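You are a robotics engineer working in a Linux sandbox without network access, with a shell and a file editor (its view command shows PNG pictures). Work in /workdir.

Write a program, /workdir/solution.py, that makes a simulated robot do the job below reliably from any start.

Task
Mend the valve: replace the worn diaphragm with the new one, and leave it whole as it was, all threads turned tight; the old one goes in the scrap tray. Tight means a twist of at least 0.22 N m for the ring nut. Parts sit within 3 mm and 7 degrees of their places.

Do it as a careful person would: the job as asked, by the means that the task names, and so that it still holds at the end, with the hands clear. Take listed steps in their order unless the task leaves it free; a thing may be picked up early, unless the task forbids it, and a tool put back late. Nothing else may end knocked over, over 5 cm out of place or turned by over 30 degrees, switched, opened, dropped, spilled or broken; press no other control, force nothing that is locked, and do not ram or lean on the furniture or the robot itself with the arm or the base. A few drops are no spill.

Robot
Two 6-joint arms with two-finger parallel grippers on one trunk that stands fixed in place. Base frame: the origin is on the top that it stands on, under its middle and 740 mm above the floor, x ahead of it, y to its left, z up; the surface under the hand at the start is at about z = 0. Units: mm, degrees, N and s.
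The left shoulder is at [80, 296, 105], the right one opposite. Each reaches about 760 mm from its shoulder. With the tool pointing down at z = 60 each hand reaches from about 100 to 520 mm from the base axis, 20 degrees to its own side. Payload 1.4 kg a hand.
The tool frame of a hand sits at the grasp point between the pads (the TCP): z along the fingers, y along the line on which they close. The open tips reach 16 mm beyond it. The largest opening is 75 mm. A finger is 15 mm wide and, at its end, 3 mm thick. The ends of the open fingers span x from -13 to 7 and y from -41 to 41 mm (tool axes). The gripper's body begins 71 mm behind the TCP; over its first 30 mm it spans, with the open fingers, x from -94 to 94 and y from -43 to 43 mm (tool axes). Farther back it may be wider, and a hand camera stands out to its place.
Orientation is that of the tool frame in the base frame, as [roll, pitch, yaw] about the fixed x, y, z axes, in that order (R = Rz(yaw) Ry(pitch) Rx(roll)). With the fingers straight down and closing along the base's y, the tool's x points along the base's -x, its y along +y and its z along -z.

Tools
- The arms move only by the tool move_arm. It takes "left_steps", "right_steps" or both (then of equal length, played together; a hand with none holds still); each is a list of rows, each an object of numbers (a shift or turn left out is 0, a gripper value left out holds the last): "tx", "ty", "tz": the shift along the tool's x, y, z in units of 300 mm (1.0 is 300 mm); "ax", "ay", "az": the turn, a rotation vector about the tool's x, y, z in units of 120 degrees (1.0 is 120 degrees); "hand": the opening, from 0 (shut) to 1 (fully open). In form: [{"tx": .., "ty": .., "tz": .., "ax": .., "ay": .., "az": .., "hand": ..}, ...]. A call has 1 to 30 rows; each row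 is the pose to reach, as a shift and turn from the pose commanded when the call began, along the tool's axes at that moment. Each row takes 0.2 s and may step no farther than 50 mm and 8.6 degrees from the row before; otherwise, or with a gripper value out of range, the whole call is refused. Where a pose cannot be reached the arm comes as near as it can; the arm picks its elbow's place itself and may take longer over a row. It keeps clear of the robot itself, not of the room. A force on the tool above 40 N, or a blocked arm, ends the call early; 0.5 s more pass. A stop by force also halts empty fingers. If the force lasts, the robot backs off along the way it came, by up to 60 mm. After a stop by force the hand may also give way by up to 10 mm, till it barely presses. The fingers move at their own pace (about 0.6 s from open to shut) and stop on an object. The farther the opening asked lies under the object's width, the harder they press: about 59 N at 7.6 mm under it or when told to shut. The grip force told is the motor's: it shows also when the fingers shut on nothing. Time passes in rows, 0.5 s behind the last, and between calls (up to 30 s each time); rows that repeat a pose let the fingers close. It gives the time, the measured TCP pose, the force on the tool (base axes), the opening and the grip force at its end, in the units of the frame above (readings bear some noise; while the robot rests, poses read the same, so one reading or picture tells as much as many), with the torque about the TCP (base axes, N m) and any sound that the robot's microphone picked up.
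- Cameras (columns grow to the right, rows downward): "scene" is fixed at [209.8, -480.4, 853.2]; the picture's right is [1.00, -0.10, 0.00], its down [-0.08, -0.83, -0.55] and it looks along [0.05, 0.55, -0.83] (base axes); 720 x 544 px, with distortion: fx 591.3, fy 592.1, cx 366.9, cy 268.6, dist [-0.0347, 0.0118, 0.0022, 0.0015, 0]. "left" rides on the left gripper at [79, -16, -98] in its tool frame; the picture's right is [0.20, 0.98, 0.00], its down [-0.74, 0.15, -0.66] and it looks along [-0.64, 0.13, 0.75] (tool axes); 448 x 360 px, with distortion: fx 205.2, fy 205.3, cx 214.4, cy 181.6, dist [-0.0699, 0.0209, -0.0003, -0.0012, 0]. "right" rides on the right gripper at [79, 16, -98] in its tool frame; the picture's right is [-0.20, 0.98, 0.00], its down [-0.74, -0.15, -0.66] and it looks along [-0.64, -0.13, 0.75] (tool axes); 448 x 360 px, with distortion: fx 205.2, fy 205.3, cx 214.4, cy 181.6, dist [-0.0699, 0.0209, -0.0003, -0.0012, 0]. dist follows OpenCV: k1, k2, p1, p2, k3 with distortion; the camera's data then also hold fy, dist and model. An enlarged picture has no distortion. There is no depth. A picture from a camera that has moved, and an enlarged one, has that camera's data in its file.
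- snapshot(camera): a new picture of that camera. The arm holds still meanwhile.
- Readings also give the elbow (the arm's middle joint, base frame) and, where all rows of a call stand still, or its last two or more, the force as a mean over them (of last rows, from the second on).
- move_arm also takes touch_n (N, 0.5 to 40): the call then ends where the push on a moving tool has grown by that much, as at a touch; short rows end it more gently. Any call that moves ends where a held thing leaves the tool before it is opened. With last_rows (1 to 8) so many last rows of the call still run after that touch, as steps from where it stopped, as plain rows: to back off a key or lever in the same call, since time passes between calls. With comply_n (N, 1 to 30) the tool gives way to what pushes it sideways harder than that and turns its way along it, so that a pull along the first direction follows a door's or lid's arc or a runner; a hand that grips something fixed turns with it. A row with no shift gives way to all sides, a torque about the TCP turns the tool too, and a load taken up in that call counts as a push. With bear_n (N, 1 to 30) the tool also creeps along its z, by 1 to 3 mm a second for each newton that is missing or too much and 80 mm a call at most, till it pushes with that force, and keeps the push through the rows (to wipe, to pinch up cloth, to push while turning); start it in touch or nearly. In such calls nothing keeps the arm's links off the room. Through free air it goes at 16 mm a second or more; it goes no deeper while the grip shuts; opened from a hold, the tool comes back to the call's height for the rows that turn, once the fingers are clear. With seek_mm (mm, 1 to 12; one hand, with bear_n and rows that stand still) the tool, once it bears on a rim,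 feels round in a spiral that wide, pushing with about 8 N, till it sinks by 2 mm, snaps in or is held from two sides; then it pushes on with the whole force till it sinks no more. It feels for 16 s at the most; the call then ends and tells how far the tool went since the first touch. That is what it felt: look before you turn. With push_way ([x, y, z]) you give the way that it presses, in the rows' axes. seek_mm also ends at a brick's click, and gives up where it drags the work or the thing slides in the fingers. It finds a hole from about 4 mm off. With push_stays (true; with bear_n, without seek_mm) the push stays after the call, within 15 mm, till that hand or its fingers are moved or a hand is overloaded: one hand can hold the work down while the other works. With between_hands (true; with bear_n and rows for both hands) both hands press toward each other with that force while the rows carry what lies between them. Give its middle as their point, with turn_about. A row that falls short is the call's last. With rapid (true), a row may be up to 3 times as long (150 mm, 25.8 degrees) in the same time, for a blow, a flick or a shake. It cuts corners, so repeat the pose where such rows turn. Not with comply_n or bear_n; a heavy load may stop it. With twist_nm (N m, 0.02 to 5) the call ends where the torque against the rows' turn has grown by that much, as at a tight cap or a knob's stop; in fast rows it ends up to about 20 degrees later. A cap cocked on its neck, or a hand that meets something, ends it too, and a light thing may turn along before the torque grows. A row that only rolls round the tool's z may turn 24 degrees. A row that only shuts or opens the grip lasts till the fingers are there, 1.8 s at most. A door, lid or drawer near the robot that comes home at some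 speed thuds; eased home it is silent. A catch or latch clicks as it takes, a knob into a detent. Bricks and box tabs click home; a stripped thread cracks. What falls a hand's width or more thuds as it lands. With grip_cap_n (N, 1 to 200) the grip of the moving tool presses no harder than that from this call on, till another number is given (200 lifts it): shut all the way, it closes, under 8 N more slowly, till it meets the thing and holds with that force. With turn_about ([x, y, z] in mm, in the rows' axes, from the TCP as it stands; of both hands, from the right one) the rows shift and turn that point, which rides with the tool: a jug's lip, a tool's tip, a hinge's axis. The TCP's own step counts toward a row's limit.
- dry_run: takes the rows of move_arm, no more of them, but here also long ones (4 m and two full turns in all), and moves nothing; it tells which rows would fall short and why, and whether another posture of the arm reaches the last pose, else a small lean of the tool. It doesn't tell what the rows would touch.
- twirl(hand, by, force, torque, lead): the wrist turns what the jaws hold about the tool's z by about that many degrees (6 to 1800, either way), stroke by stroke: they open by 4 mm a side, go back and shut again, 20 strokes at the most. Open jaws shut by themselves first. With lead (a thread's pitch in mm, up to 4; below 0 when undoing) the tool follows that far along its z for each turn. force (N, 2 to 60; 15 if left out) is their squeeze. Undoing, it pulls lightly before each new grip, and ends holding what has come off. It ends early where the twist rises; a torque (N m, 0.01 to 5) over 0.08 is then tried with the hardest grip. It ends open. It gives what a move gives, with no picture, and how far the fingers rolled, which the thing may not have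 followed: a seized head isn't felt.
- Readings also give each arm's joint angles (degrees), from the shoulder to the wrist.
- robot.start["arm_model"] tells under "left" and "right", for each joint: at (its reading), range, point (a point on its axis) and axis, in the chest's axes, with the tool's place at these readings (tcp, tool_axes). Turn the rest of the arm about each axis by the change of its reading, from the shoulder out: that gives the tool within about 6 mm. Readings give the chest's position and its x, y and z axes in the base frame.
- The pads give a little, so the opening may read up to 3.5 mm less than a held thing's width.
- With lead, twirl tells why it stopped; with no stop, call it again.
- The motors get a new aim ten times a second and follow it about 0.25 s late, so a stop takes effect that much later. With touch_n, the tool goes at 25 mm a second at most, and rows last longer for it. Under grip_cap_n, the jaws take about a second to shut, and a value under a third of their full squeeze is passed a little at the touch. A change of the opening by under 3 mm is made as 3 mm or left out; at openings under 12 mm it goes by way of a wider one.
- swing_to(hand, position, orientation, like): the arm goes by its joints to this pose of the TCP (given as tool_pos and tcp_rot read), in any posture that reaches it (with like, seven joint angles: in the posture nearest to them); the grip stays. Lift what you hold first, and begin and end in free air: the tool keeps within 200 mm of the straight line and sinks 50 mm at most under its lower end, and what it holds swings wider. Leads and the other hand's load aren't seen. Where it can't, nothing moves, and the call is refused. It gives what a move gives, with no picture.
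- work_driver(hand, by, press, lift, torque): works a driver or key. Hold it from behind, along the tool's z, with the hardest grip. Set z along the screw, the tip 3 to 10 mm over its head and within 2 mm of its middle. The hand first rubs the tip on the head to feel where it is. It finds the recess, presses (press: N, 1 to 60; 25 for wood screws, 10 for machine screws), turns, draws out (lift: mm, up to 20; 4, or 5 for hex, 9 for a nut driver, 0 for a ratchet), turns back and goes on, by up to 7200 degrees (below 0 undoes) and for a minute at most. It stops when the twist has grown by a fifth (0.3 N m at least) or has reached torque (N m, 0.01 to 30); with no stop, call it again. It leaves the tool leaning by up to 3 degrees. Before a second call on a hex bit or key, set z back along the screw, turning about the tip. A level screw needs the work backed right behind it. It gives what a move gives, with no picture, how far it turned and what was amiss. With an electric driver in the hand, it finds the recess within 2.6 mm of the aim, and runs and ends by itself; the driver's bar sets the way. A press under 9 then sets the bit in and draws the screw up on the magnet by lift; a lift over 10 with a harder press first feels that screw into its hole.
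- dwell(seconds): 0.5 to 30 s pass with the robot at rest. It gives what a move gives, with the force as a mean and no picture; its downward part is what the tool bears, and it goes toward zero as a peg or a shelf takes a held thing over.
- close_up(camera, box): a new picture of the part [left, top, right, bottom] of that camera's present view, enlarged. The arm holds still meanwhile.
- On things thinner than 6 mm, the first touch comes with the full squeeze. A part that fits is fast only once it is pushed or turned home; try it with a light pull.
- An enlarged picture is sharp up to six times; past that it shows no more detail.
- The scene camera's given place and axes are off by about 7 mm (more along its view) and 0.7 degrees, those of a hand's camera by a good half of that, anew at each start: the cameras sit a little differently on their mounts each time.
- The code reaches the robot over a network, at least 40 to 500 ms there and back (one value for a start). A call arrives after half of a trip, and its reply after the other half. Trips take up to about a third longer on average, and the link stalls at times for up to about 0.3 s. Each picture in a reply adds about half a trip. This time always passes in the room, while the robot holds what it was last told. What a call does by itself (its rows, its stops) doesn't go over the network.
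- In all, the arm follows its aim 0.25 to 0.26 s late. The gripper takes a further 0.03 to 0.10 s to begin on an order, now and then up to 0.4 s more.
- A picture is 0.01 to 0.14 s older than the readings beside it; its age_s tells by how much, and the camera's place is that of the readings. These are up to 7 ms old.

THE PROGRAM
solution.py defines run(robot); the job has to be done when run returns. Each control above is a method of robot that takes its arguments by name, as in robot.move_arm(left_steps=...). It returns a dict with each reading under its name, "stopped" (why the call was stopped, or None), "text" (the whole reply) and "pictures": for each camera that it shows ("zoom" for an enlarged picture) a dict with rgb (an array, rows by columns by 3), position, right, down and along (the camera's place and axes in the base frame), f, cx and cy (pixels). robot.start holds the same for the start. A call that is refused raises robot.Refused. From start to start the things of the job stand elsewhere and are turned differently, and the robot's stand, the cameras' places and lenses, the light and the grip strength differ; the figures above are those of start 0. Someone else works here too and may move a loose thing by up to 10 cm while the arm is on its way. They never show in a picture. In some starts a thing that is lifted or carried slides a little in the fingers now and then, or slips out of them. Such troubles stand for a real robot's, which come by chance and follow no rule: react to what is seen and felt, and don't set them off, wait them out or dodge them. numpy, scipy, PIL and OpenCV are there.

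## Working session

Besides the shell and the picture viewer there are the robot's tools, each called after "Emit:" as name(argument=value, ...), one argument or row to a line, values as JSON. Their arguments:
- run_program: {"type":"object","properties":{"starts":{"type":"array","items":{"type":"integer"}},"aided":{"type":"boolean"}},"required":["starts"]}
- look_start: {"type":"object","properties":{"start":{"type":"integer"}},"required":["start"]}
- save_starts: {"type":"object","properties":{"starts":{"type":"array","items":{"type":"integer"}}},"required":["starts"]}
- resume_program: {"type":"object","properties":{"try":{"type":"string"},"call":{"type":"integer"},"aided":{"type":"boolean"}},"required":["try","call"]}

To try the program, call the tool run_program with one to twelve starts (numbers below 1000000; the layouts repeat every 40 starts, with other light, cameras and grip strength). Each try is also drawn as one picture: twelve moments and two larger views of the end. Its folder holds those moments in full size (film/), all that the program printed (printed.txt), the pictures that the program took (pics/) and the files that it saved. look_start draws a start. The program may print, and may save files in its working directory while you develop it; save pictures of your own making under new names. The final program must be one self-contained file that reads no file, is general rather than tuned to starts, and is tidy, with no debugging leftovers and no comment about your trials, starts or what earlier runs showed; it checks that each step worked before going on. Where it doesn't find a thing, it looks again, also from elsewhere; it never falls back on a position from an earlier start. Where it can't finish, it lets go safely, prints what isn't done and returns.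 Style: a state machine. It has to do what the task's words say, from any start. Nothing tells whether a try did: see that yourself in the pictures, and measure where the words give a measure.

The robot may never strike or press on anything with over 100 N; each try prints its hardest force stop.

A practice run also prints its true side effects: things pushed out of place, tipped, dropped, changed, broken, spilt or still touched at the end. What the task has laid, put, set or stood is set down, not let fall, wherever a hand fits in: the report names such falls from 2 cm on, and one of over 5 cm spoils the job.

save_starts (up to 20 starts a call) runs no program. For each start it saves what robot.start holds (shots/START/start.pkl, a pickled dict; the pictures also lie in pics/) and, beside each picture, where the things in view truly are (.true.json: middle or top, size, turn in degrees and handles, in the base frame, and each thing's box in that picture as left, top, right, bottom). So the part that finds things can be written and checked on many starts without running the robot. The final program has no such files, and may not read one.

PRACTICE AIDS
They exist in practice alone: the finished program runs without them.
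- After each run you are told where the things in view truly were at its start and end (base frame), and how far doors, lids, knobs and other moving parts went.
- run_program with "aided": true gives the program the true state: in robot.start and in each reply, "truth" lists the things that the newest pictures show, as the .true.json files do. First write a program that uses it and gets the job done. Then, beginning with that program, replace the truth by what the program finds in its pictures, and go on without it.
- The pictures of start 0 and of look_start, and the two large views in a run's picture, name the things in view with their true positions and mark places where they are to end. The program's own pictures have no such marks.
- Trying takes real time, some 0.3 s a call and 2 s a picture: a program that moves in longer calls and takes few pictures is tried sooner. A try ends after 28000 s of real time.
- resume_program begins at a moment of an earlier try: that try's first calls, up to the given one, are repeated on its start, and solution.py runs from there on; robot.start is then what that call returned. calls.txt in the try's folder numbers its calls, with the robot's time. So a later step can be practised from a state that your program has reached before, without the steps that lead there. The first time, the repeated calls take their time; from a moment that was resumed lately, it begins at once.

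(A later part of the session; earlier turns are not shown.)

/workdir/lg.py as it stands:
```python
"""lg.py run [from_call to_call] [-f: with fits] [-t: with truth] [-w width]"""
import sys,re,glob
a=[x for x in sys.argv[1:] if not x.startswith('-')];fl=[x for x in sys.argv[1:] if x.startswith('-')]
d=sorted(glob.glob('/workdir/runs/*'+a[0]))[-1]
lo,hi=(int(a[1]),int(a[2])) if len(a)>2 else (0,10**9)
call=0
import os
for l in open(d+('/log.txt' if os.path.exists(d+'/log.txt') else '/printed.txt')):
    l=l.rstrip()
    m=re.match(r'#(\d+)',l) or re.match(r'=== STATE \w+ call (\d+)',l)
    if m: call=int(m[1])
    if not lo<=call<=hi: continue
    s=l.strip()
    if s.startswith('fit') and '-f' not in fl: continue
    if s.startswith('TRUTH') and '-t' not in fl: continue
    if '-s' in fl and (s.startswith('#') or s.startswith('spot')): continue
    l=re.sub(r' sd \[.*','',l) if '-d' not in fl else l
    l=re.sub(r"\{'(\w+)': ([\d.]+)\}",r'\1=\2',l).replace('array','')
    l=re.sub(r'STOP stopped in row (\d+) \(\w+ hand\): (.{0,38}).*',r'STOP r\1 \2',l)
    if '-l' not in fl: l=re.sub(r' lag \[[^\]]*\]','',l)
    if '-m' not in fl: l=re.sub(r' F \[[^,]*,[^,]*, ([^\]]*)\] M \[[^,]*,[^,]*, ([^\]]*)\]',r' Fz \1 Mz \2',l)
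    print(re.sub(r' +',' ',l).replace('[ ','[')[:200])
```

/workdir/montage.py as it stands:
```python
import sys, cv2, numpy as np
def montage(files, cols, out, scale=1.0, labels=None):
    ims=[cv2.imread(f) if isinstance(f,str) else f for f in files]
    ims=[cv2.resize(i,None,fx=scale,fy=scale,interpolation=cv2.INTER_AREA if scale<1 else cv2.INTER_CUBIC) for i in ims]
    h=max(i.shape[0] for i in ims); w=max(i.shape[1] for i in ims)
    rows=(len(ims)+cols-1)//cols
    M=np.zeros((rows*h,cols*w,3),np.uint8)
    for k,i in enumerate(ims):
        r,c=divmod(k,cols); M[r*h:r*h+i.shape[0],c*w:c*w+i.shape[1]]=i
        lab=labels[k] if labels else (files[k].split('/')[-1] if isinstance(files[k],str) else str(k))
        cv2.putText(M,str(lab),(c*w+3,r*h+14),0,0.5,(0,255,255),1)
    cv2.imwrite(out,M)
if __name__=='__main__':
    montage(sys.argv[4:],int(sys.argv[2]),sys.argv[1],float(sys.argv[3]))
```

```bash
cd /workdir && python3 lg.py 028_start176 200 275 -t -s -l | cut -c1-230
```

```text
=== STATE FIT_PISTON call 200 real 464 error [('left', ([0. , -2.2, 0.4, 1.7, -0.1, 0.3])), ('right', ([-0. , 0. , 1.4, -1.4, -1. , -0. ]))]
 TRUTH valve piston ([163.0, 74.0, 37.0], 2) -117.0
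 TRUTH return spring ([163.0, 74.0, 58.0], 2) -117.0
 note hold [0.77] [2.5 0.12 -3.76 -0.4 2.17 0. ] 30 6
 TRUTH valve piston ([301.0, 100.0, 126.0], 2) -90.0
 TRUTH return spring ([300.0, 100.0, 147.0], 2) -90.0
 TRUTH valve piston ([307.0, 97.0, 125.0], 2) -90.0
 TRUTH return spring ([306.0, 97.0, 145.0], 2) -90.0
 TRUTH valve piston ([307.0, 97.0, 124.0], 2) -90.0
 note hold [0.76] [2.29 0.16 -2.69 -0.37 1.62 0. ] 30 6
 TRUTH valve piston ([309.0, 109.0, 109.0], 1) -89.0
 TRUTH return spring ([308.0, 109.0, 130.0], 1) -89.0
 TRUTH valve piston ([306.0, 104.0, 112.0], 3) -89.0
 TRUTH return spring ([305.0, 105.0, 133.0], 3) -89.0
 TRUTH valve piston ([306.0, 104.0, 112.0], 4) -89.0
 TRUTH return spring ([304.0, 105.0, 133.0], 4) -89.0
 note hold [0.79] [-0.79 -0.09 0.9 -0.04 -0.6 0. ] 30 6
 TRUTH valve piston ([305.0, 104.0, 112.0], 4) -89.0
 TRUTH valve piston ([305.0, 102.0, 115.0], 4) -89.0
 TRUTH return spring ([304.0, 103.0, 136.0], 4) -89.0
 TRUTH valve piston ([307.0, 104.0, 114.0], 4) -89.0
 TRUTH return spring ([306.0, 105.0, 135.0], 4) -89.0
 TRUTH valve piston ([306.0, 102.0, 114.0], 4) -89.0
 TRUTH return spring ([304.0, 103.0, 135.0], 4) -89.0
 TRUTH valve piston ([306.0, 103.0, 114.0], 4) -89.0
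 TRUTH return spring ([305.0, 104.0, 135.0], 4) -89.0
 note hold [0.81] [-0.26 -0.06 0.26 -0.07 -0.15 0. ] 0 4
 TRUTH new diaphragm ([311.0, 99.0, 75.0], 1) 155.0
 TRUTH valve piston ([306.0, 103.0, 102.0], 5) -89.0
 TRUTH return spring ([304.0, 104.0, 123.0], 5) -89.0
 TRUTH valve piston ([307.0, 102.0, 102.0], 5) -89.0
 TRUTH return spring ([305.0, 103.0, 123.0], 5) -89.0
 note seated miss [-1.31 1.02 -6.8 1.65 1.71 0.22]
 TRUTH new diaphragm ([309.0, 100.0, 75.0], 0) 156.0
 TRUTH valve piston ([304.0, 104.0, 106.0], 4) -89.0
 TRUTH return spring ([302.0, 105.0, 127.0], 4) -89.0
 note hold [0.81] [-0.01 0.01 0.04 -0. -0.09 0. ] 0 0
 TRUTH valve piston ([306.0, 102.0, 118.0], 5) -89.0
 TRUTH return spring ([304.0, 104.0, 139.0], 5) -89.0
 TRUTH valve piston ([303.0, 104.0, 109.0], 4) -89.0
 TRUTH return spring ([302.0, 105.0, 130.0], 4) -89.0
 TRUTH valve piston ([305.0, 103.0, 113.0], 5) -89.0
 TRUTH return spring ([303.0, 104.0, 134.0], 5) -89.0
 TRUTH valve piston ([305.0, 105.0, 112.0], 4) -89.0
 TRUTH return spring ([304.0, 106.0, 133.0], 4) -89.0
 TRUTH valve piston ([304.0, 103.0, 112.0], 4) -89.0
 TRUTH return spring ([303.0, 105.0, 133.0], 4) -89.0
 TRUTH return spring ([303.0, 104.0, 133.0], 4) -89.0
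 note hold [0.8] [-0.06 -0.03 0.03 -0.04 0.03 0. ] 30 6
 TRUTH new diaphragm ([310.0, 100.0, 75.0], 0) 156.0
 TRUTH valve piston ([304.0, 102.0, 102.0], 5) -90.0
 TRUTH return spring ([302.0, 103.0, 123.0], 5) -90.0
 TRUTH new diaphragm ([310.0, 99.0, 75.0], 1) 155.0
 TRUTH valve piston ([306.0, 101.0, 102.0], 6) -89.0
 TRUTH return spring ([304.0, 102.0, 123.0], 6) -89.0
 TRUTH new diaphragm ([311.0, 99.0, 75.0], 1) 155.0
 note seated miss [-0.72 2.17 -6.79 2. 2.1 0.25]
 TRUTH new diaphragm ([309.0, 100.0, 75.0], 0) 155.0
 TRUTH valve piston ([301.0, 105.0, 105.0], 4) -89.0
 TRUTH return spring ([299.0, 106.0, 126.0], 4) -89.0
 note hold [0.81] [0. 0. 0. 0. -0. 0.] 0 0
 TRUTH valve piston ([307.0, 103.0, 119.0], 5) -89.0
 TRUTH return spring ([305.0, 104.0, 140.0], 5) -89.0
 TRUTH valve piston ([303.0, 106.0, 109.0], 4) -89.0
 TRUTH return spring ([302.0, 107.0, 130.0], 4) -89.0
 TRUTH valve piston ([304.0, 105.0, 111.0], 4) -89.0
 TRUTH return spring ([303.0, 106.0, 132.0], 4) -89.0
 note hold [0.8] [-0. 0. 0. 0. 0. 0.] 30 6
 TRUTH valve piston ([305.0, 104.0, 102.0], 5) -89.0
 TRUTH return spring ([303.0, 105.0, 123.0], 5) -89.0
 TRUTH new diaphragm ([310.0, 99.0, 75.0], 0) 155.0
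 TRUTH valve piston ([306.0, 103.0, 102.0], 5) -89.0
 TRUTH return spring ([304.0, 105.0, 123.0], 5) -89.0
 note seated miss [-0.8 -0.32 -6.92 1.66 1.47 0.25]
 TRUTH valve piston ([303.0, 105.0, 107.0], 4) -89.0
 TRUTH return spring ([302.0, 106.0, 127.0], 4) -89.0
 TRUTH return spring ([302.0, 106.0, 128.0], 4) -89.0
 note hold [0.81] [-0. 0. 0. 0. 0. 0.] 0 0
 TRUTH valve piston ([307.0, 102.0, 120.0], 5) -89.0
 TRUTH return spring ([305.0, 103.0, 140.0], 5) -89.0
 TRUTH valve piston ([304.0, 104.0, 108.0], 4) -89.0
 TRUTH return spring ([303.0, 105.0, 129.0], 4) -89.0
 TRUTH valve piston ([305.0, 102.0, 112.0], 4) -90.0
 TRUTH return spring ([303.0, 103.0, 133.0], 4) -90.0
 TRUTH valve piston ([306.0, 104.0, 111.0], 4) -89.0
 TRUTH return spring ([304.0, 105.0, 132.0], 4) -89.0
 note hold [0.81] [0. -0. 0. 0. 0. -0.] 0 0
 TRUTH valve piston ([305.0, 103.0, 111.0], 4) -89.0
 TRUTH return spring ([304.0, 104.0, 132.0], 4) -89.0
 TRUTH return spring ([303.0, 104.0, 132.0], 4) -89.0
 note hold [0.8] [-0. 0. 0. -0. 0. 0.] 30 6
 TRUTH new diaphragm ([311.0, 99.0, 75.0], 1) 154.0
 TRUTH valve piston ([306.0, 103.0, 102.0], 5) -89.0
 TRUTH return spring ([304.0, 104.0, 123.0], 5) -89.0
 TRUTH valve piston ([306.0, 102.0, 102.0], 5) -89.0
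 TRUTH return spring ([305.0, 103.0, 123.0], 5) -89.0
 note seated miss [-1.08 1.03 -6.85 1.67 1.57 0.27]
 TRUTH new diaphragm ([309.0, 100.0, 75.0], 0) 154.0
 TRUTH valve piston ([304.0, 104.0, 107.0], 4) -89.0
 TRUTH return spring ([302.0, 105.0, 128.0], 4) -89.0
Trouble: the piston does not go home
 note hold [0.81] [0. -0. 0. 0. -0. 0.] 0 0
=== STATE FIT_PISTON call 272 real 651 error [('left', ([0.2, -2.1, 0.9, 1.9, -0.5, 0.1])), ('right', ([-0. , 0. , 1.4, -1.4, -1. , -0. ]))]
 TRUTH valve piston ([302.0, 103.0, 123.0], 4) -90.0
 TRUTH return spring ([301.0, 104.0, 144.0], 4) -90.0
 TRUTH valve piston ([304.0, 102.0, 124.0], 3) -89.0
 TRUTH return spring ([303.0, 102.0, 144.0], 3) -89.0
 TRUTH valve piston ([305.0, 101.0, 122.0], 3) -89.0
 TRUTH return spring ([304.0, 101.0, 143.0], 3) -89.0
```

```bash
cd /workdir && python3 lg.py 028_start181 150 185 -t -s -l | cut -c1-260; grep -h "note spring" runs/028_*/log.txt; python3 seatstat.py 028
```

```text
 TRUTH worn diaphragm ([209.0, -100.0, 75.0], 0) -90.0
 TRUTH worn diaphragm ([208.0, -102.0, 88.0], 1) -90.0
 note hold [0.94] [0. -0. 0. -0. -0. 0.] 0 0
 TRUTH worn diaphragm ([208.0, -103.0, 99.0], 1) -90.0
 TRUTH worn diaphragm ([270.0, -430.0, 67.0], 1) -175.0
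 TRUTH worn diaphragm ([271.0, -430.0, 67.0], 1) -175.0
 TRUTH worn diaphragm ([271.0, -431.0, 60.0], 1) -175.0
 note hold [1.] [-0. 0. 0. 0. -0. -0.] 0 0
 TRUTH worn diaphragm ([271.0, -431.0, 30.0], 1) -175.0
 TRUTH worn diaphragm ([272.0, -431.0, 17.0], 1) -175.0
 note stands [3.14 -1.6 1.26 -0.18 -0.48 -0.09]
 TRUTH worn diaphragm ([272.0, -431.0, 17.0], 0) -175.0
Done: worn diaphragm in the scrap tray
=== STATE FIT_DIAPHRAGM call 166 real 367 error [('right', ([-0.2, 1.3, -0.5, 0.3, 0.2, 0.4])), ('left', ([-0. , -0. , -0.1, 1.2, -1. , 0. ]))]
Trouble: row 1 steps farther than a row can; nothing moved
=== STATE FIT_DIAPHRAGM call 173 real 378 error [('right', ([-0.2, 1.3, -0.5, 0.3, 0.2, 0.4])), ('left', ([-0. , -0. , -0.1, 1.2, -1. , 0. ]))]
Trouble: the right arm was stopped: fell short
=== STATE FIT_DIAPHRAGM call 180 real 385 error [('right', ([-0.2, 1.3, -0.5, 0.3, 0.2, 0.4])), ('left', ([-0. , -0. , -0.1, 1.2, -1. , 0. ]))]
Trouble: the right arm was stopped: fell short
     note spring 0.2189239332096475
     note spring 0.0
     note spring 0.18738404452690166
     note spring 0.16883116883116883
     note spring 0.0
     note spring 0.20408163265306123
     note spring 0.1725417439703154
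     note spring 0.24860853432282004
     note spring 0.20964749536178107
     note spring 0.2189239332096475
FIT_DIAPHRAGM 11 est miss [-0.29 -0.04 -0.52] [0.31 0.39 0.17] true-est [ 0.16 -0.03  0.43] [0.32 0.44 0.26] caught 0
[]
FIT_PISTON 15 est miss [-1.26  0.28 -1.29] [1.05 0.78 3.64] true-est [ 2.6   0.27 -1.64] [1.94 0.37 1.85] caught 4
[[ -1.66  -0.02  -6.8    3.59   0.31 -11.  ]
 [ -0.19   1.08  -7.07   4.53   2.34 -11.  ]
 [ -1.     1.86  -7.14   4.53   2.34 -11.  ]
 [ -1.05   0.38  -6.98   4.37   0.94 -11.  ]]
FIT_CYLINDER 10 est miss [-0.6  -0.08 -0.39] [0.4  0.47 0.21] true-est [ 0.35 -0.03  0.39] [0.45 0.5  0.21] caught 0
[]
```

```bash
cd /workdir && grep -n "STATE FIT_PISTON" runs/028_start176/log.txt | head -2; awk '/STATE FIT_PISTON/{c++} c==1' runs/028_start176/log.txt | grep -v "TRUTH return" | head -50 | cut -c1-200
```

```text
343:=== STATE FIT_PISTON call 200 real 464 error [('left', array([ 0. , -2.2,  0.4,  1.7, -0.1,  0.3])), ('right', array([-0. ,  0. ,  1.4, -1.4, -1. , -0. ]))]
546:=== STATE FIT_PISTON call 272 real 651 error [('left', array([ 0.2, -2.1,  0.9,  1.9, -0.5,  0.1])), ('right', array([-0. ,  0. ,  1.4, -1.4, -1. , -0. ]))]
=== STATE FIT_PISTON call 200 real 464 error [('left', array([ 0. , -2.2,  0.4,  1.7, -0.1,  0.3])), ('right', array([-0. ,  0. ,  1.4, -1.4, -1. , -0. ]))]
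#202 [322] l go<cross<travel n8 : at [162.   65.6 101.5] lag [-3.   5.1 -6.5  1.2  0.4 -0.5] F [-0.7, 1.5, -0.2] M [-0.11, -0.02, 0.06] w 50.2 g 0.1  
     fit 70 measure  n 130 inl 0.89 x [ 0.43  0.23 -0.33 -0.26 -0.19  0.  ] sd [0.5  0.1  1.01 0.7  0.6  0.01]
#204 [326] l go<pick<fetch n14 {'touch_n': 15}: at [157.1  73.   34.9] lag [ 2.3 -2.6 -2.6 -0.1 -0.2 -0.1] F [1.5, -1.8, 2.8] M [0.09, 0.05, 0.02] w 50.2 g 0.0  
     fit 71 measure  n 193 inl 0.79 x [-1.55 -0.97  0.36 -0.13  0.24  0.  ] sd [0.4  0.07 0.49 0.47 0.43 0.01]
#206 [328] l shift<pick<fetch n3 {'touch_n': 15}: at [158.   70.8  21.1] lag [ 1.6 -1.2 -2.2  0.  -0.  -0.2] F [0.6, -0.1, 1.7] M [0.06, 0.04, 0.06] w 50.2 g 0.2  
#207 [331] l grip<pick<fetch n1 {'grip_cap_n': 25}: at [159.   71.4  19.1] lag [ 0.6 -1.8 -0.2 -0.1  0.  -0.2] F [0.2, 0.7, 1.2] M [0.02, -0.05, -0.01] w 27.5 g 21.1  
        TRUTH valve piston ([163.0, 74.0, 37.0], 2) -117.0
#208 [332] l shift<pick<fetch n4 : at [156.9  74.9  41.9] lag [ 2.7 -5.3  9.  -1.5 -0.7 -0.1] F [0.7, 0.9, -3.4] M [-0.1, -0.03, 0.0] w 27.5 g 21.1  
     fit 72 check_hold  n 124 inl 0.71 x [-0.09 -0.14 -0.37 -0.45  0.13 -0.  ] sd [0.51 0.12 0.54 0.58 0.6  0.01]
     fit 73 check_hold  n 122 inl 0.73 x [ 0.11 -0.13 -0.58 -0.48  0.26  0.  ] sd [0.66 0.12 0.7  0.57 0.65 0.01]
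     fit 74 check_hold  n 122 inl 0.73 x [ 0.17 -0.12 -0.65 -0.48  0.3   0.  ] sd [0.7  0.12 0.74 0.57 0.67 0.01]
     fit 75 check_hold  n 112 inl 0.75 x [ 2.74  0.19  6.23 -0.4   2.17  0.  ] sd [1.27 0.18 1.4  0.64 1.04 0.01]
     fit 76 check_hold  n 130 inl 0.02 x [ 0.63 -0.05 -0.52  0.02  0.21  0.  ] sd [2.3  0.45 2.17 1.   6.73 0.01]
     fit 77 check_hold  n 116 inl 0.02 x [-0.11  0.01 -0.05 -0.   -0.02  0.  ] sd [3.35 0.47 3.05 1.   6.79 0.01]
     note hold [0.77] [ 2.5   0.12 -3.76 -0.4   2.17  0.  ] 30 6
        TRUTH valve piston ([301.0, 100.0, 126.0], 2) -90.0
#210 [336] l go<cross<travel n10 : at [298.3  99.9 129.2] lag [ 4.9  0.5 -2.1 -0.4 -0.6  0.7] F [-4.3, 2.9, -4.1] M [-0.03, 0.01, 0.02] w 27.5 g 21.1  
        TRUTH valve piston ([307.0, 97.0, 125.0], 2) -90.0
#211 [337] l go<cross<travel n1 : at [303.9  97.  127. ] lag [-0.6  3.4 -6.   0.   0.   0.4] F [-2.6, 1.9, -0.8] M [-0.01, 0.05, -0.08] w 27.5 g 21.1  
        TRUTH valve piston ([307.0, 97.0, 124.0], 2) -90.0
     fit 78 measure  n 401 inl 0.90 x [ 0.25  1.41 -0.49  0.02  0.44  0.5 ] sd [0.11 0.09 0.21 0.14 0.15 0.1 ]
     fit 79 check_hold  n 117 inl 0.75 x [-0.07 -0.02  0.09 -0.25 -0.1  -0.  ] sd [0.64 0.13 0.65 0.58 0.63 0.01]
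     fit 80 check_hold  n 117 inl 0.74 x [-0.53 -0.06  0.56 -0.21 -0.39 -0.  ] sd [1.61 0.21 1.65 0.56 1.17 0.01]
     fit 81 check_hold  n 130 inl 0.74 x [-2.76 -0.33  2.84 -0.25 -1.85 -0.  ] sd [0.53 0.09 0.52 0.49 0.52 0.01]
     fit 82 check_hold  n 104 inl 0.78 x [ 2.73  0.3   7.3  -0.37  1.62  0.  ] sd [1.49 0.19 1.52 0.66 1.08 0.01]
     fit 83 check_hold  n 142 inl 0.05 x [-0.24  0.03  0.25 -0.01 -0.07  0.  ] sd [2.21 0.43 1.6  0.99 6.64 0.01]
     fit 84 check_hold  n 108 inl 0.01 x [-0.28  0.01 -0.32 -0.   -0.01  0.  ] sd [3.14 0.49 2.9  1.   6.8  0.01]
     note hold [0.76] [ 2.29  0.16 -2.69 -0.37  1.62  0.  ] 30 6
        TRUTH valve piston ([309.0, 109.0, 109.0], 1) -89.0
#214 [340] l settle<line_up<fit n4 : at [304.1 106.3 112.9] lag [-2.9 -3.   1.  -0.8 -0.6 -0.1] F [6.0, -2.6, 1.2] M [0.05, 0.04, -0.08] w 27.5 g 20.9  
        TRUTH valve piston ([306.0, 104.0, 112.0], 3) -89.0
#215 [342] l settle<line_up<fit n4 : at [301.4 102.1 116. ] lag [-2.6 -2.1  1.1 -0.7 -0.7 -0.1] F [6.6, -2.6, 1.9] M [0.05, 0.07, -0.08] w 27.5 g 21.2  
        TRUTH valve piston ([306.0, 104.0, 112.0], 4) -89.0
     fit 85 measure  n 376 inl 0.90 x [-0.31 -0.7   0.7   0.08 -0.07 -0.15] sd [0.13 0.11 0.22 0.15 0.17 0.11]
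     fit 86 check_hold  n 105 inl 0.79 x [-0.04  0.01  0.04 -0.09 -0.05  0.  ] sd [0.66 0.14 0.64 0.64 0.65 0.01]
     fit 87 check_hold  n 105 inl 0.78 x [-0.54 -0.04  0.52 -0.06 -0.37 -0.  ] sd [1.47 0.2  1.42 0.63 1.05 0.01]
     fit 88 check_hold  n 109 inl 0.77 x [-0.93 -0.08  0.9  -0.04 -0.6   0.  ] sd [1.89 0.23 1.82 0.63 1.29 0.01]
     fit 89 check_hold  n 126 inl 0.61 x [ 3.09  0.27  7.   -0.27  1.88  0.  ] sd [2.2  0.27 2.14 0.69 1.52 0.01]
     fit 90 check_hold  n 146 inl 0.03 x [-0.33  0.05  0.01 -0.02 -0.13  0.  ] sd [2.17 0.31 3.98 0.99 6.71 0.01]
     fit 91 check_hold  n 90 inl 0.00 x [-0.01  0.   -0.01 -0.   -0.   -0.  ] sd [3.99 0.5  3.99 1.   6.8  0.01]
     note hold [0.79] [-0.79 -0.09  0.9  -0.04 -0.6   0.  ] 30 6
        TRUTH valve piston ([305.0, 104.0, 112.0], 4) -89.0
#218 [345] l settle<line_up<fit n3 : at [300.4 102.1 114.4] lag [-1.5 -1.8  1.8 -0.6 -0.8 -0.2] F [2.6, -0.7, 1.7] M [0.06, 0.07, -0.03] w 27.5 g 21.1  
        TRUTH valve piston ([305.0, 102.0, 115.0], 4) -89.0
#219 [346] l settle<line_up<fit n3 : at [300.6 100.4 117.6] lag [-0.8 -0.9 -0.3 -0.4 -0.5  0. ] F [4.4, -2.3, 2.6] M [0.04, 0.05, -0.01] w 27.5 g 21.2  
        TRUTH valve piston ([307.0, 104.0, 114.0], 4) -89.0
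#220 [348] l settle<line_up<fit n3 : at [302.4 102.5 116.9] lag [-1.9 -2.1  0.4 -0.4 -0.5 -0.2] F [2.3, -0.5, 0.1] M [0.02, 0.03, -0.03] w 27.5 g 20.9  
        TRUTH valve piston ([306.0, 102.0, 114.0], 4) -89.0
#221 [349] l settle<line_up<fit n3 : at [301.1 100.8 116.6] lag [-1.1 -1.   0.7 -0.4 -0.4 -0.1] F [2.9, -3.2, 1.5] M [0.04, 0.05, -0.07] w 27.5 g 20.9  
```

```bash
cd /workdir && awk '/STATE FIT_DIAPHRAGM/{c++} c>=1 && c<=2' runs/028_start181/log.txt | head -50 | cut -c1-360; grep -h "note hold" runs/028_*/log.txt | awk '{print $NF, $(NF-1)}' | sort | uniq -c
```

```text
=== STATE FIT_DIAPHRAGM call 166 real 367 error [('right', array([-0.2,  1.3, -0.5,  0.3,  0.2,  0.4])), ('left', array([-0. , -0. , -0.1,  1.2, -1. ,  0. ]))]
#168 [239] r go<cross<travel n24 : at [ 182.5 -269.9  156.5] lag [-10.   19.6   4.2   0.5   0.1  17.2] F [-0.6, -1.0, -1.8] M [-0.03, -0.03, -0.03] w 29.9 g 0.1  ['right hand out of reach, approached as far as the arm can: row 22 (row 22: joint 4 at its end (1 is at the shoulder); short by 7.0 mm and 5.0 degrees)']
Trouble: row 1 steps farther than a row can; nothing moved
#170 [240] r open<free_hand<free_hands n1 : at [ 182.2 -268.9  156.5] lag [-1.   1.6  0.6  0.   0.   0.4] F [-0.6, -0.3, -3.5] M [0.02, -0.01, -0.03] w 43.8 g 0.0  
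#171 [241] r shift<free_hand<free_hands n2 : at [ 182.2 -268.9  156.6] lag [-1.   1.6 14.   0.   0.   0.4] F [0.1, -1.1, -2.7] M [0.02, -0.02, -0.01] w 43.8 g 0.1  ['right hand out of reach, approached as far as the arm can: row 1 (row 1: joint 4 at its end (1 is at the shoulder); short by 6.0 mm and 0.0 degrees)']
#172 [242] l open<free_hand<free_hands n1 : at [182.5 444.2 191.5] lag [-0.3  1.2 -1.5  0.  -0.1 -0.2] F [0.3, -0.9, 0.2] M [0.01, 0.02, 0.05] w 75.1 g 0.1  
#173 [242] l shift<free_hand<free_hands n1 : at [182.5 444.2 191.5] lag [-0.3  1.2 -1.5  0.  -0.1 -0.2] F [-0.4, 0.3, -0.2] M [0.04, 0.02, 0.01] w 75.1 g 0.1  
=== STATE FIT_DIAPHRAGM call 173 real 378 error [('right', array([-0.2,  1.3, -0.5,  0.3,  0.2,  0.4])), ('left', array([-0. , -0. , -0.1,  1.2, -1. ,  0. ]))]
#175 [243] r go<cross<travel n2 : at [ 183.7 -267.7  158.5] lag [-1.5 -1.2 26.3 -0.   0.4 -0.3] F [-0.3, -1.3, -1.8] M [0.02, -0.03, 0.0] w 43.8 g 0.0  ['right hand out of reach, approached as far as the arm can: row 1 (row 1: joint 4 at its end (1 is at the shoulder); short by 12.0 mm and 0.0 degrees)']
Trouble: the right arm was stopped: fell short
#177 [244] r open<free_hand<free_hands n1 : at [ 183.7 -267.9  158.5] lag [-0.2  0.1  3.  -0.   0.4 -0.3] F [0.2, -0.4, -1.4] M [0.02, 0.01, 0.02] w 58.0 g 0.0  
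#178 [245] r shift<free_hand<free_hands n1 : at [ 184.1 -267.   159.1] lag [-0.6 -0.8 13.9 -0.1  0.4 -0.4] F [-0.4, -1.5, -2.4] M [0.0, -0.04, 0.05] w 58.0 g 0.0  ['right hand out of reach, approached as far as the arm can: row 1 (row 1: joint 4 at its end (1 is at the shoulder); short by 11.0 mm and 0.0 degrees)']
#179 [246] l open<free_hand<free_hands n1 : at [182.6 444.2 191.5] lag [-0.4  1.2 -1.5  0.  -0.1 -0.2] F [-0.6, -1.2, 0.0] M [0.02, -0.01, 0.03] w 75.1 g 0.0  
#180 [247] l shift<free_hand<free_hands n1 : at [182.6 444.2 191.5] lag [-0.4  1.2 -1.5  0.  -0.1 -0.2] F [0.0, -0.8, 0.2] M [0.03, 0.03, 0.05] w 75.1 g 0.0  
    167 0 0
      1 12 0
      7 4 0
      3 6 10
     62 6 30
```

```bash
cd /workdir && python3 seatstat.py 026; python3 montage.py view/m.png 3 0.8 runs/028_start176/fit072_check_hold.jpg runs/028_start176/fit075_check_hold.jpg runs/028_start176/fit082_check_hold.jpg runs/028_start176/fit086_check_hold.jpg $(ls runs/028_start177/fit*check_hold.jpg | sed -n '5p;12p'); for b in 026 028; do awk '/=== STATE/{s=$3} /note hold/{gsub(/[\[\]]/,"",$3); n[s]++; t[s]+=$3; if($3<0.8)l[s]++} END{for(k in n) print k,n[k],t[k]/n[k],l[k]}' runs/${b}_*/log.txt; echo; done; cat bias.py | head -40
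```

```text
FIT_DIAPHRAGM 14 est miss [-0.78 -0.01 -0.84] [1.14 0.39 2.72] true-est [ 1.92  0.22 -0.38] [0.21 0.36 0.24] caught 2
[[ 1.8   0.44 -7.37  3.54  0.71 -8.  ]
 [ 1.88 -0.41 -7.63  3.6  -0.17 -8.  ]]
FIT_PISTON 12 est miss [-0.85 -0.23  0.02] [0.47 0.67 0.17] true-est [ 0.91  0.18 -0.02] [0.46 0.28 0.17] caught 0
[]
FIT_CYLINDER 12 est miss [-0.69 -0.21 -0.47] [0.37 0.51 0.23] true-est [0.01 0.06 0.47] [0.55 0.34 0.23] caught 0
[]
FIT_CYLINDER 40 0.7625 16
FIT_PISTON 41 0.746585 16
FIT_DIAPHRAGM 48 0.833125 11
SCRAP_DIAPHRAGM 26 0.727308 12
LIFT_CYLINDER 24 0.713333 14
LIFT_PISTON 24 0.612917 13

FIT_CYLINDER 34 0.833235 10
FIT_PISTON 93 0.805591 30
FIT_DIAPHRAGM 41 0.96439 
SCRAP_DIAPHRAGM 24 0.963333 
LIFT_CYLINDER 24 0.862083 2
LIFT_PISTON 24 0.82 7

import re,glob,pickle,numpy as np,cv2,sys
src=''.join(open('/workdir/src/'+p).read() for p in ['a_geometry.py','b_vision.py'])
src=''.join(l for l in src.splitlines(True) if '#DEV' not in l);exec(src)
np.set_printoptions(suppress=True,precision=2,linewidth=200)
def load(f):
    d=pickle.load(open(f,'rb'));K=d['K']
    P=Picture(dict(rgb=cv2.imdecode(np.frombuffer(d['png'],np.uint8),1),f=K[0,0],fy=K[1,1],cx=K[0,2],cy=K[1,2]),d['place'],d['grey'])
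    return P,d,[solid(*s) for s in d['others']]
def cases(state,who):
    for r in sorted(glob.glob('runs/025_*')):
        st=None;last=None
        for l in open(r+'/log.txt'):
            m=re.match(r'=== STATE (\w+)',l)
            if m: st=m[1]
            m=re.match(r'\s+fit (\d+) '+who,l)
            if m and st==state: last=int(m[1])
        if last: yield r+'/fit%03d.pkl'%last
def compare(state,shapes):
    out=[]
    for f in cases(state,'check_hold'):
        P,d,o=load(f);row=[]
        for s in shapes:
            g=d['guess']
            for _ in range(2): g,sc=locate(P,s,g,(3,3,3,1,2,.01),o,0)
            ow=g[:2,3]-P.place[:2,3];ow/=length(ow)
            row.append([g[:2,3]@ow,g[2,3],np.degrees(g[:2,2]@ow),agreement(P,placed(s,g),o)])
        row=np.array(row);row[:,:2]-=row[0,:2];out.append(row)
    print(state,len(out));print(np.c_[np.mean(out,0),np.std(out,0)])
D=lambda r,z,top=26,rs=7:[lathe([(r,z),(r,6)],'white'),lathe([(rs,6),(rs,top-1.6),(rs-1.6,top)],'white')]
if __name__=='__main__':
    compare('FIT_DIAPHRAGM',[D(17,.6),D(16.8,.6),D(16.8,1.2),D(16.7,1),D(16.8,0),D(16.8,.6,26.5),D(16.8,1.2,26.6)])
```

View /workdir/view/m.png

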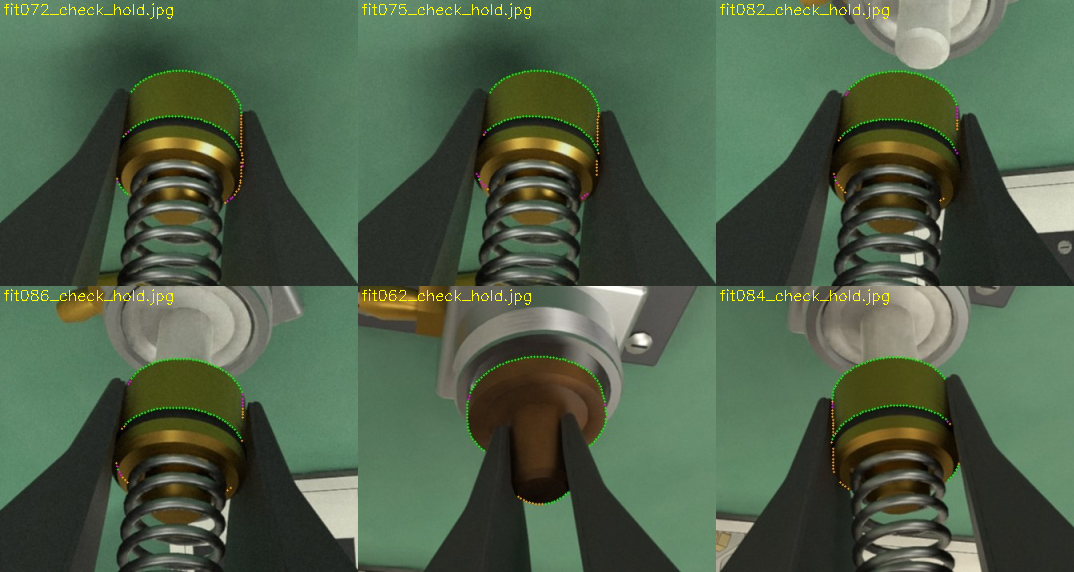

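```bash
cd /workdir && grep -n -A22 "def check_hold" src_ctx6/e_job.py; cat seatstat.py; for r in runs/028_*; do echo $r $(awk '/=== STATE/{s=$3} /note hold/ && (s=="FIT_PISTON"||s=="LIFT_PISTON"){print}' $r/log.txt | head -5 | sed 's/ *note hold//; s/  */ /g' | awk '{gsub(/[\[\]]/," "); printf "(%s: %.1f %.1f) ", $1,$2,$4}'); done
```

```text
25:    def check_hold(self, part):
26-        """Make sure that the part is in the fingers, and see how it sits there."""
27-        arm = part.holder
28-        self.feel(part)
29-        shape, guess, others = part.hanging or part.shape, arm.tool @ part.hold, self.around(part)
30-        picture = arm.camera.close_up(apply(guess, corners_of(shape)), 12)
31-        frames = [guess]
32-        for spread, span in (((1, 0.5, 1, 1, 2, 0.01), 0), ((3, 0.5, 3, 1, 4, 0.01), 4), ((8, 1, 8, 2, 12, 0.01), 12)):
33-            frames.append(locate(picture, shape, guess, spread, others, span)[0])
34-            scores = [agreement(picture, placed(shape, frame), others) for frame in frames]
35-            if max(scores) > 0.8:
36-                break
37-        dev_note("hold", np.array(scores), gap(np.eye(4), inverse(guess) @ frames[np.argmax(scores)]))  #DEV
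38-        if max(scores) < 0.6:
39-            raise Trouble(f"the {part.name} is not seen in the fingers")
40-        part.hold = inverse(arm.tool) @ frames[np.argmax(scores)]
41-
42-    def grasps(self, part):
43-        """Each arm, hold and frame in which the part can be taken; the handiest first."""
44-        for arm, lean in product(self.arms, (LEAN, 3, 27)):
45-            hold = part.planned_hold(lean)
46-            frame = self.fitting(arm, part, hold) if part.seated else self.stance(arm, part, hold, part.frame[:3, 3])
47-            if frame is not None:
import re,glob,sys,numpy as np
np.set_printoptions(suppress=True,precision=2,linewidth=200)
D={}
for r in sorted(sum((glob.glob('/workdir/runs/'+a+'*') for a in sys.argv[1:]),[])):
    st=None;pos={};body=None;side=None;first=True
    try: L=open(r+'/log.txt').read().split('\n')
    except: continue
    for l in L:
        m=re.match(r'=== STATE (\w+)',l)
        if m: st=m[1];first=True
        m=re.match(r'#\d+ \[\d+\] (\w)',l)
        if m: side=m[1]
        m=re.match(r'\s+TRUTH (.*?) \(\[(.*?)\], (\d+)\)',l)
        if m:
            pos[m[1]]=np.array(eval(m[2]))
            if body is None and m[1]=='ring nut': body=pos[m[1]][:2]
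        if 'note seated miss' in l and first:
            first=False
            e=np.array(list(map(float,re.findall(r'\[([^\]]*)\]',l)[0].split())))[:3]
            n,z={'FIT_DIAPHRAGM':('new diaphragm',75),'FIT_PISTON':('valve piston',91),'FIT_CYLINDER':('air cylinder',107)}[st]
            t=np.r_[body,z]-pos[n]
            o=body-(60,300 if side=='l' else -300);o=o/np.linalg.norm(o);R=np.array([[o[0],o[1],0],[-o[1],o[0],0],[0,0,1]])
            sg=np.array([1,1 if side=='l' else -1,1])
            D.setdefault(st,[]).append(np.r_[R@e*sg,R@t*sg])
for k,v in D.items():
    v=np.array(v);d=v[:,3:]-v[:,:3]
    print(k,len(v),'est miss',v[:,:3].mean(0),v[:,:3].std(0),'true-est',d.mean(0),d.std(0),'caught',(v[:,5]<-3).sum())
    print(v[v[:,5]<-3])
runs/028_start103 (0.78: 1.3 -1.5) (0.83: -0.1 0.1) (0.89: 0.0 -0.0) (0.81: -0.0 -0.0) (0.8: 0.0 0.0)
runs/028_start131 (0.78: 2.1 -2.8) (0.87: -3.2 2.5) (0.85: -0.1 -0.2) (0.76: 2.4 -2.8) (0.81: -0.0 0.1)
runs/028_start165 (0.76: 0.1 0.2) (0.81: -0.1 0.1) (0.81: -0.1 0.1) (0.81: -0.0 0.0) (0.77: -0.0 -0.0)
runs/028_start170 (0.79: -0.1 0.1) (0.78: 1.9 -2.2) (0.78: 1.4 -1.1) (0.8: -0.4 0.5) (0.78: -0.1 0.0)
runs/028_start171 (0.79: -0.8 0.1) (0.85: 0.1 -0.1) (0.83: -0.0 -0.3) (0.81: 0.1 0.2) (0.75: 1.7 -2.1)
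runs/028_start176 (0.83: -0.6 -0.2) (0.8: 0.0 0.0) (0.77: 2.5 -3.8) (0.76: 2.3 -2.7) (0.79: -0.8 0.9)
runs/028_start177 (0.86: -0.5 -0.2) (0.89: 0.0 0.0) (0.83: 0.1 0.2) (0.82: 0.0 -0.0) (0.82: 0.0 -0.0)
runs/028_start178 (0.8: -0.0 -0.1) (0.8: 0.0 0.0) (0.86: -0.0 -0.2) (0.78: 0.1 -0.1) (0.8: 0.0 -0.0)
runs/028_start179 (0.77: 0.4 0.1) (0.81: -0.0 0.0) (0.8: 0.6 -0.2) (0.76: 0.0 0.0) (0.75: 0.2 -0.3)
runs/028_start180 (0.9: -0.1 0.2) (0.81: 1.8 -2.0) (0.81: 1.3 -1.4) (0.85: -0.7 0.8) (0.9: 0.0 0.0)
runs/028_start181 (0.83: 0.2 -0.1) (0.85: 0.1 -0.1)
runs/028_start182 (0.85: 0.8 0.6) (0.84: 0.1 -0.1) (0.85: 0.2 0.2) (0.86: 0.1 -0.1) (0.85: 0.0 0.0)
```

```bash
cd /workdir && python3 lg.py 028_start171 188 222 -t -s | cut -c1-200; python3 scan.py 028
```

```text
 TRUTH valve piston ([281.0, 415.0, 15.0], 0) -24.0
 TRUTH return spring ([281.0, 415.0, 36.0], 0) -23.0
 TRUTH valve piston ([275.0, 411.0, 36.0], 2) -24.0
 TRUTH return spring ([275.0, 412.0, 57.0], 2) -23.0
 TRUTH valve piston ([276.0, 411.0, 37.0], 2) -24.0
 TRUTH return spring ([275.0, 412.0, 58.0], 2) -23.0
 note hold [0.83] [-0.04 0.13 -0.28 0.52 0.48 0. ] 0 0
 TRUTH valve piston ([298.0, 309.0, 15.0], 0) -41.0
 TRUTH return spring ([298.0, 308.0, 36.0], 0) -41.0
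Trouble: the left arm was stopped: its hold is lost
=== STATE FIT_PISTON call 201 real 532 error [('left', ([0.3, -5.4, -0.7, -0. , 0.3, -0. ])), ('right', ([0. , 0. , -0.3, -2.6, 0.6, 0. ]))]
 TRUTH valve piston ([298.0, 311.0, 15.0], 0) -40.0
 TRUTH return spring ([298.0, 310.0, 36.0], 0) -41.0
 TRUTH valve piston ([291.0, 310.0, 37.0], 2) -40.0
 TRUTH return spring ([292.0, 310.0, 58.0], 2) -41.0
 note hold [0.81] [0.13 0.19 0.19 0.49 0.44 -0. ] 0 0
 TRUTH valve piston ([311.0, 103.0, 122.0], 1) -81.0
 TRUTH return spring ([311.0, 103.0, 143.0], 1) -81.0
 TRUTH valve piston ([314.0, 101.0, 122.0], 1) -81.0
 TRUTH return spring ([313.0, 101.0, 143.0], 1) -81.0
 note hold [0.75] [1.74 0.31 -2.07 -0.14 1.34 -0. ] 30 6
 TRUTH valve piston ([307.0, 101.0, 105.0], 1) -81.0
 TRUTH return spring ([307.0, 100.0, 126.0], 1) -82.0
 TRUTH valve piston ([308.0, 100.0, 111.0], 1) -81.0
 TRUTH return spring ([308.0, 99.0, 132.0], 1) -82.0
 TRUTH valve piston ([309.0, 101.0, 108.0], 1) -81.0
 TRUTH return spring ([308.0, 101.0, 129.0], 1) -82.0
 TRUTH valve piston ([308.0, 101.0, 108.0], 1) -81.0
 note hold [0.81] [-0.11 -0.04 0.16 -0.05 -0.15 0. ] 0 4
 TRUTH new diaphragm ([309.0, 100.0, 75.0], 0) 142.0
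 TRUTH valve piston ([308.0, 100.0, 94.0], 0) -81.0
 TRUTH return spring ([308.0, 100.0, 115.0], 0) -82.0
028_start103 | Done: hands clear | 
028_start131 | Done: hands clear | #133 hold 0.78 [2.06, 0.32, -2.82, -0.37, 2.42]; #136 hold 0.87 [-3.18, -0.22, 2.46, 0.15, -1.21]; #202 hold 0.76 [2.42, 0.25, -2.84, -0.15, 1.93]
028_start165 | Done: hands clear | 
028_start170 | Done: hands clear | #142 hold 0.78 [1.92, -0.27, -2.18, 0.08, 1.33]
028_start171 | Done: hands clear | #196 the left arm was stopped: its hold is lost; #215 hold 0.75 [1.74, 0.31, -2.07, -0.14, 1.34]
028_start176 | Not done: piston fitted; spring in place | #208 hold 0.77 [2.5, 0.12, -3.76, -0.4, 2.17]; #211 hold 0.76 [2.29, 0.16, -2.69, -0.37, 1.62]; #268 the piston does not go home; #321 the piston does not go home; #382 the piston does not go home; #442 the piston does not go home; #493 the piston does not go home
028_start177 | Done: hands clear | #164 new diaphragm moved [51. 73.  0.]
028_start178 | Done: hands clear | 
028_start179 | Done: hands clear | #143 stands [ 1.08  1.47  4.01  0.39 -0.; #165 new diaphragm moved [-52.  36.   0.]
028_start180 | Done: hands clear | #140 hold 0.81 [1.77, 0.28, -1.98, -0.17, 1.18]
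028_start181 | Not done: new diaphragm fitted; piston f | #168 row 1 steps farther than a row can; nothing moved; #175 the right arm was stopped: fell short; #182 the right arm was stopped: fell short; #189 the right arm was stopped: fell short; #196 the right arm was stopped: fell short
028_start182 | Done: hands clear | 
```

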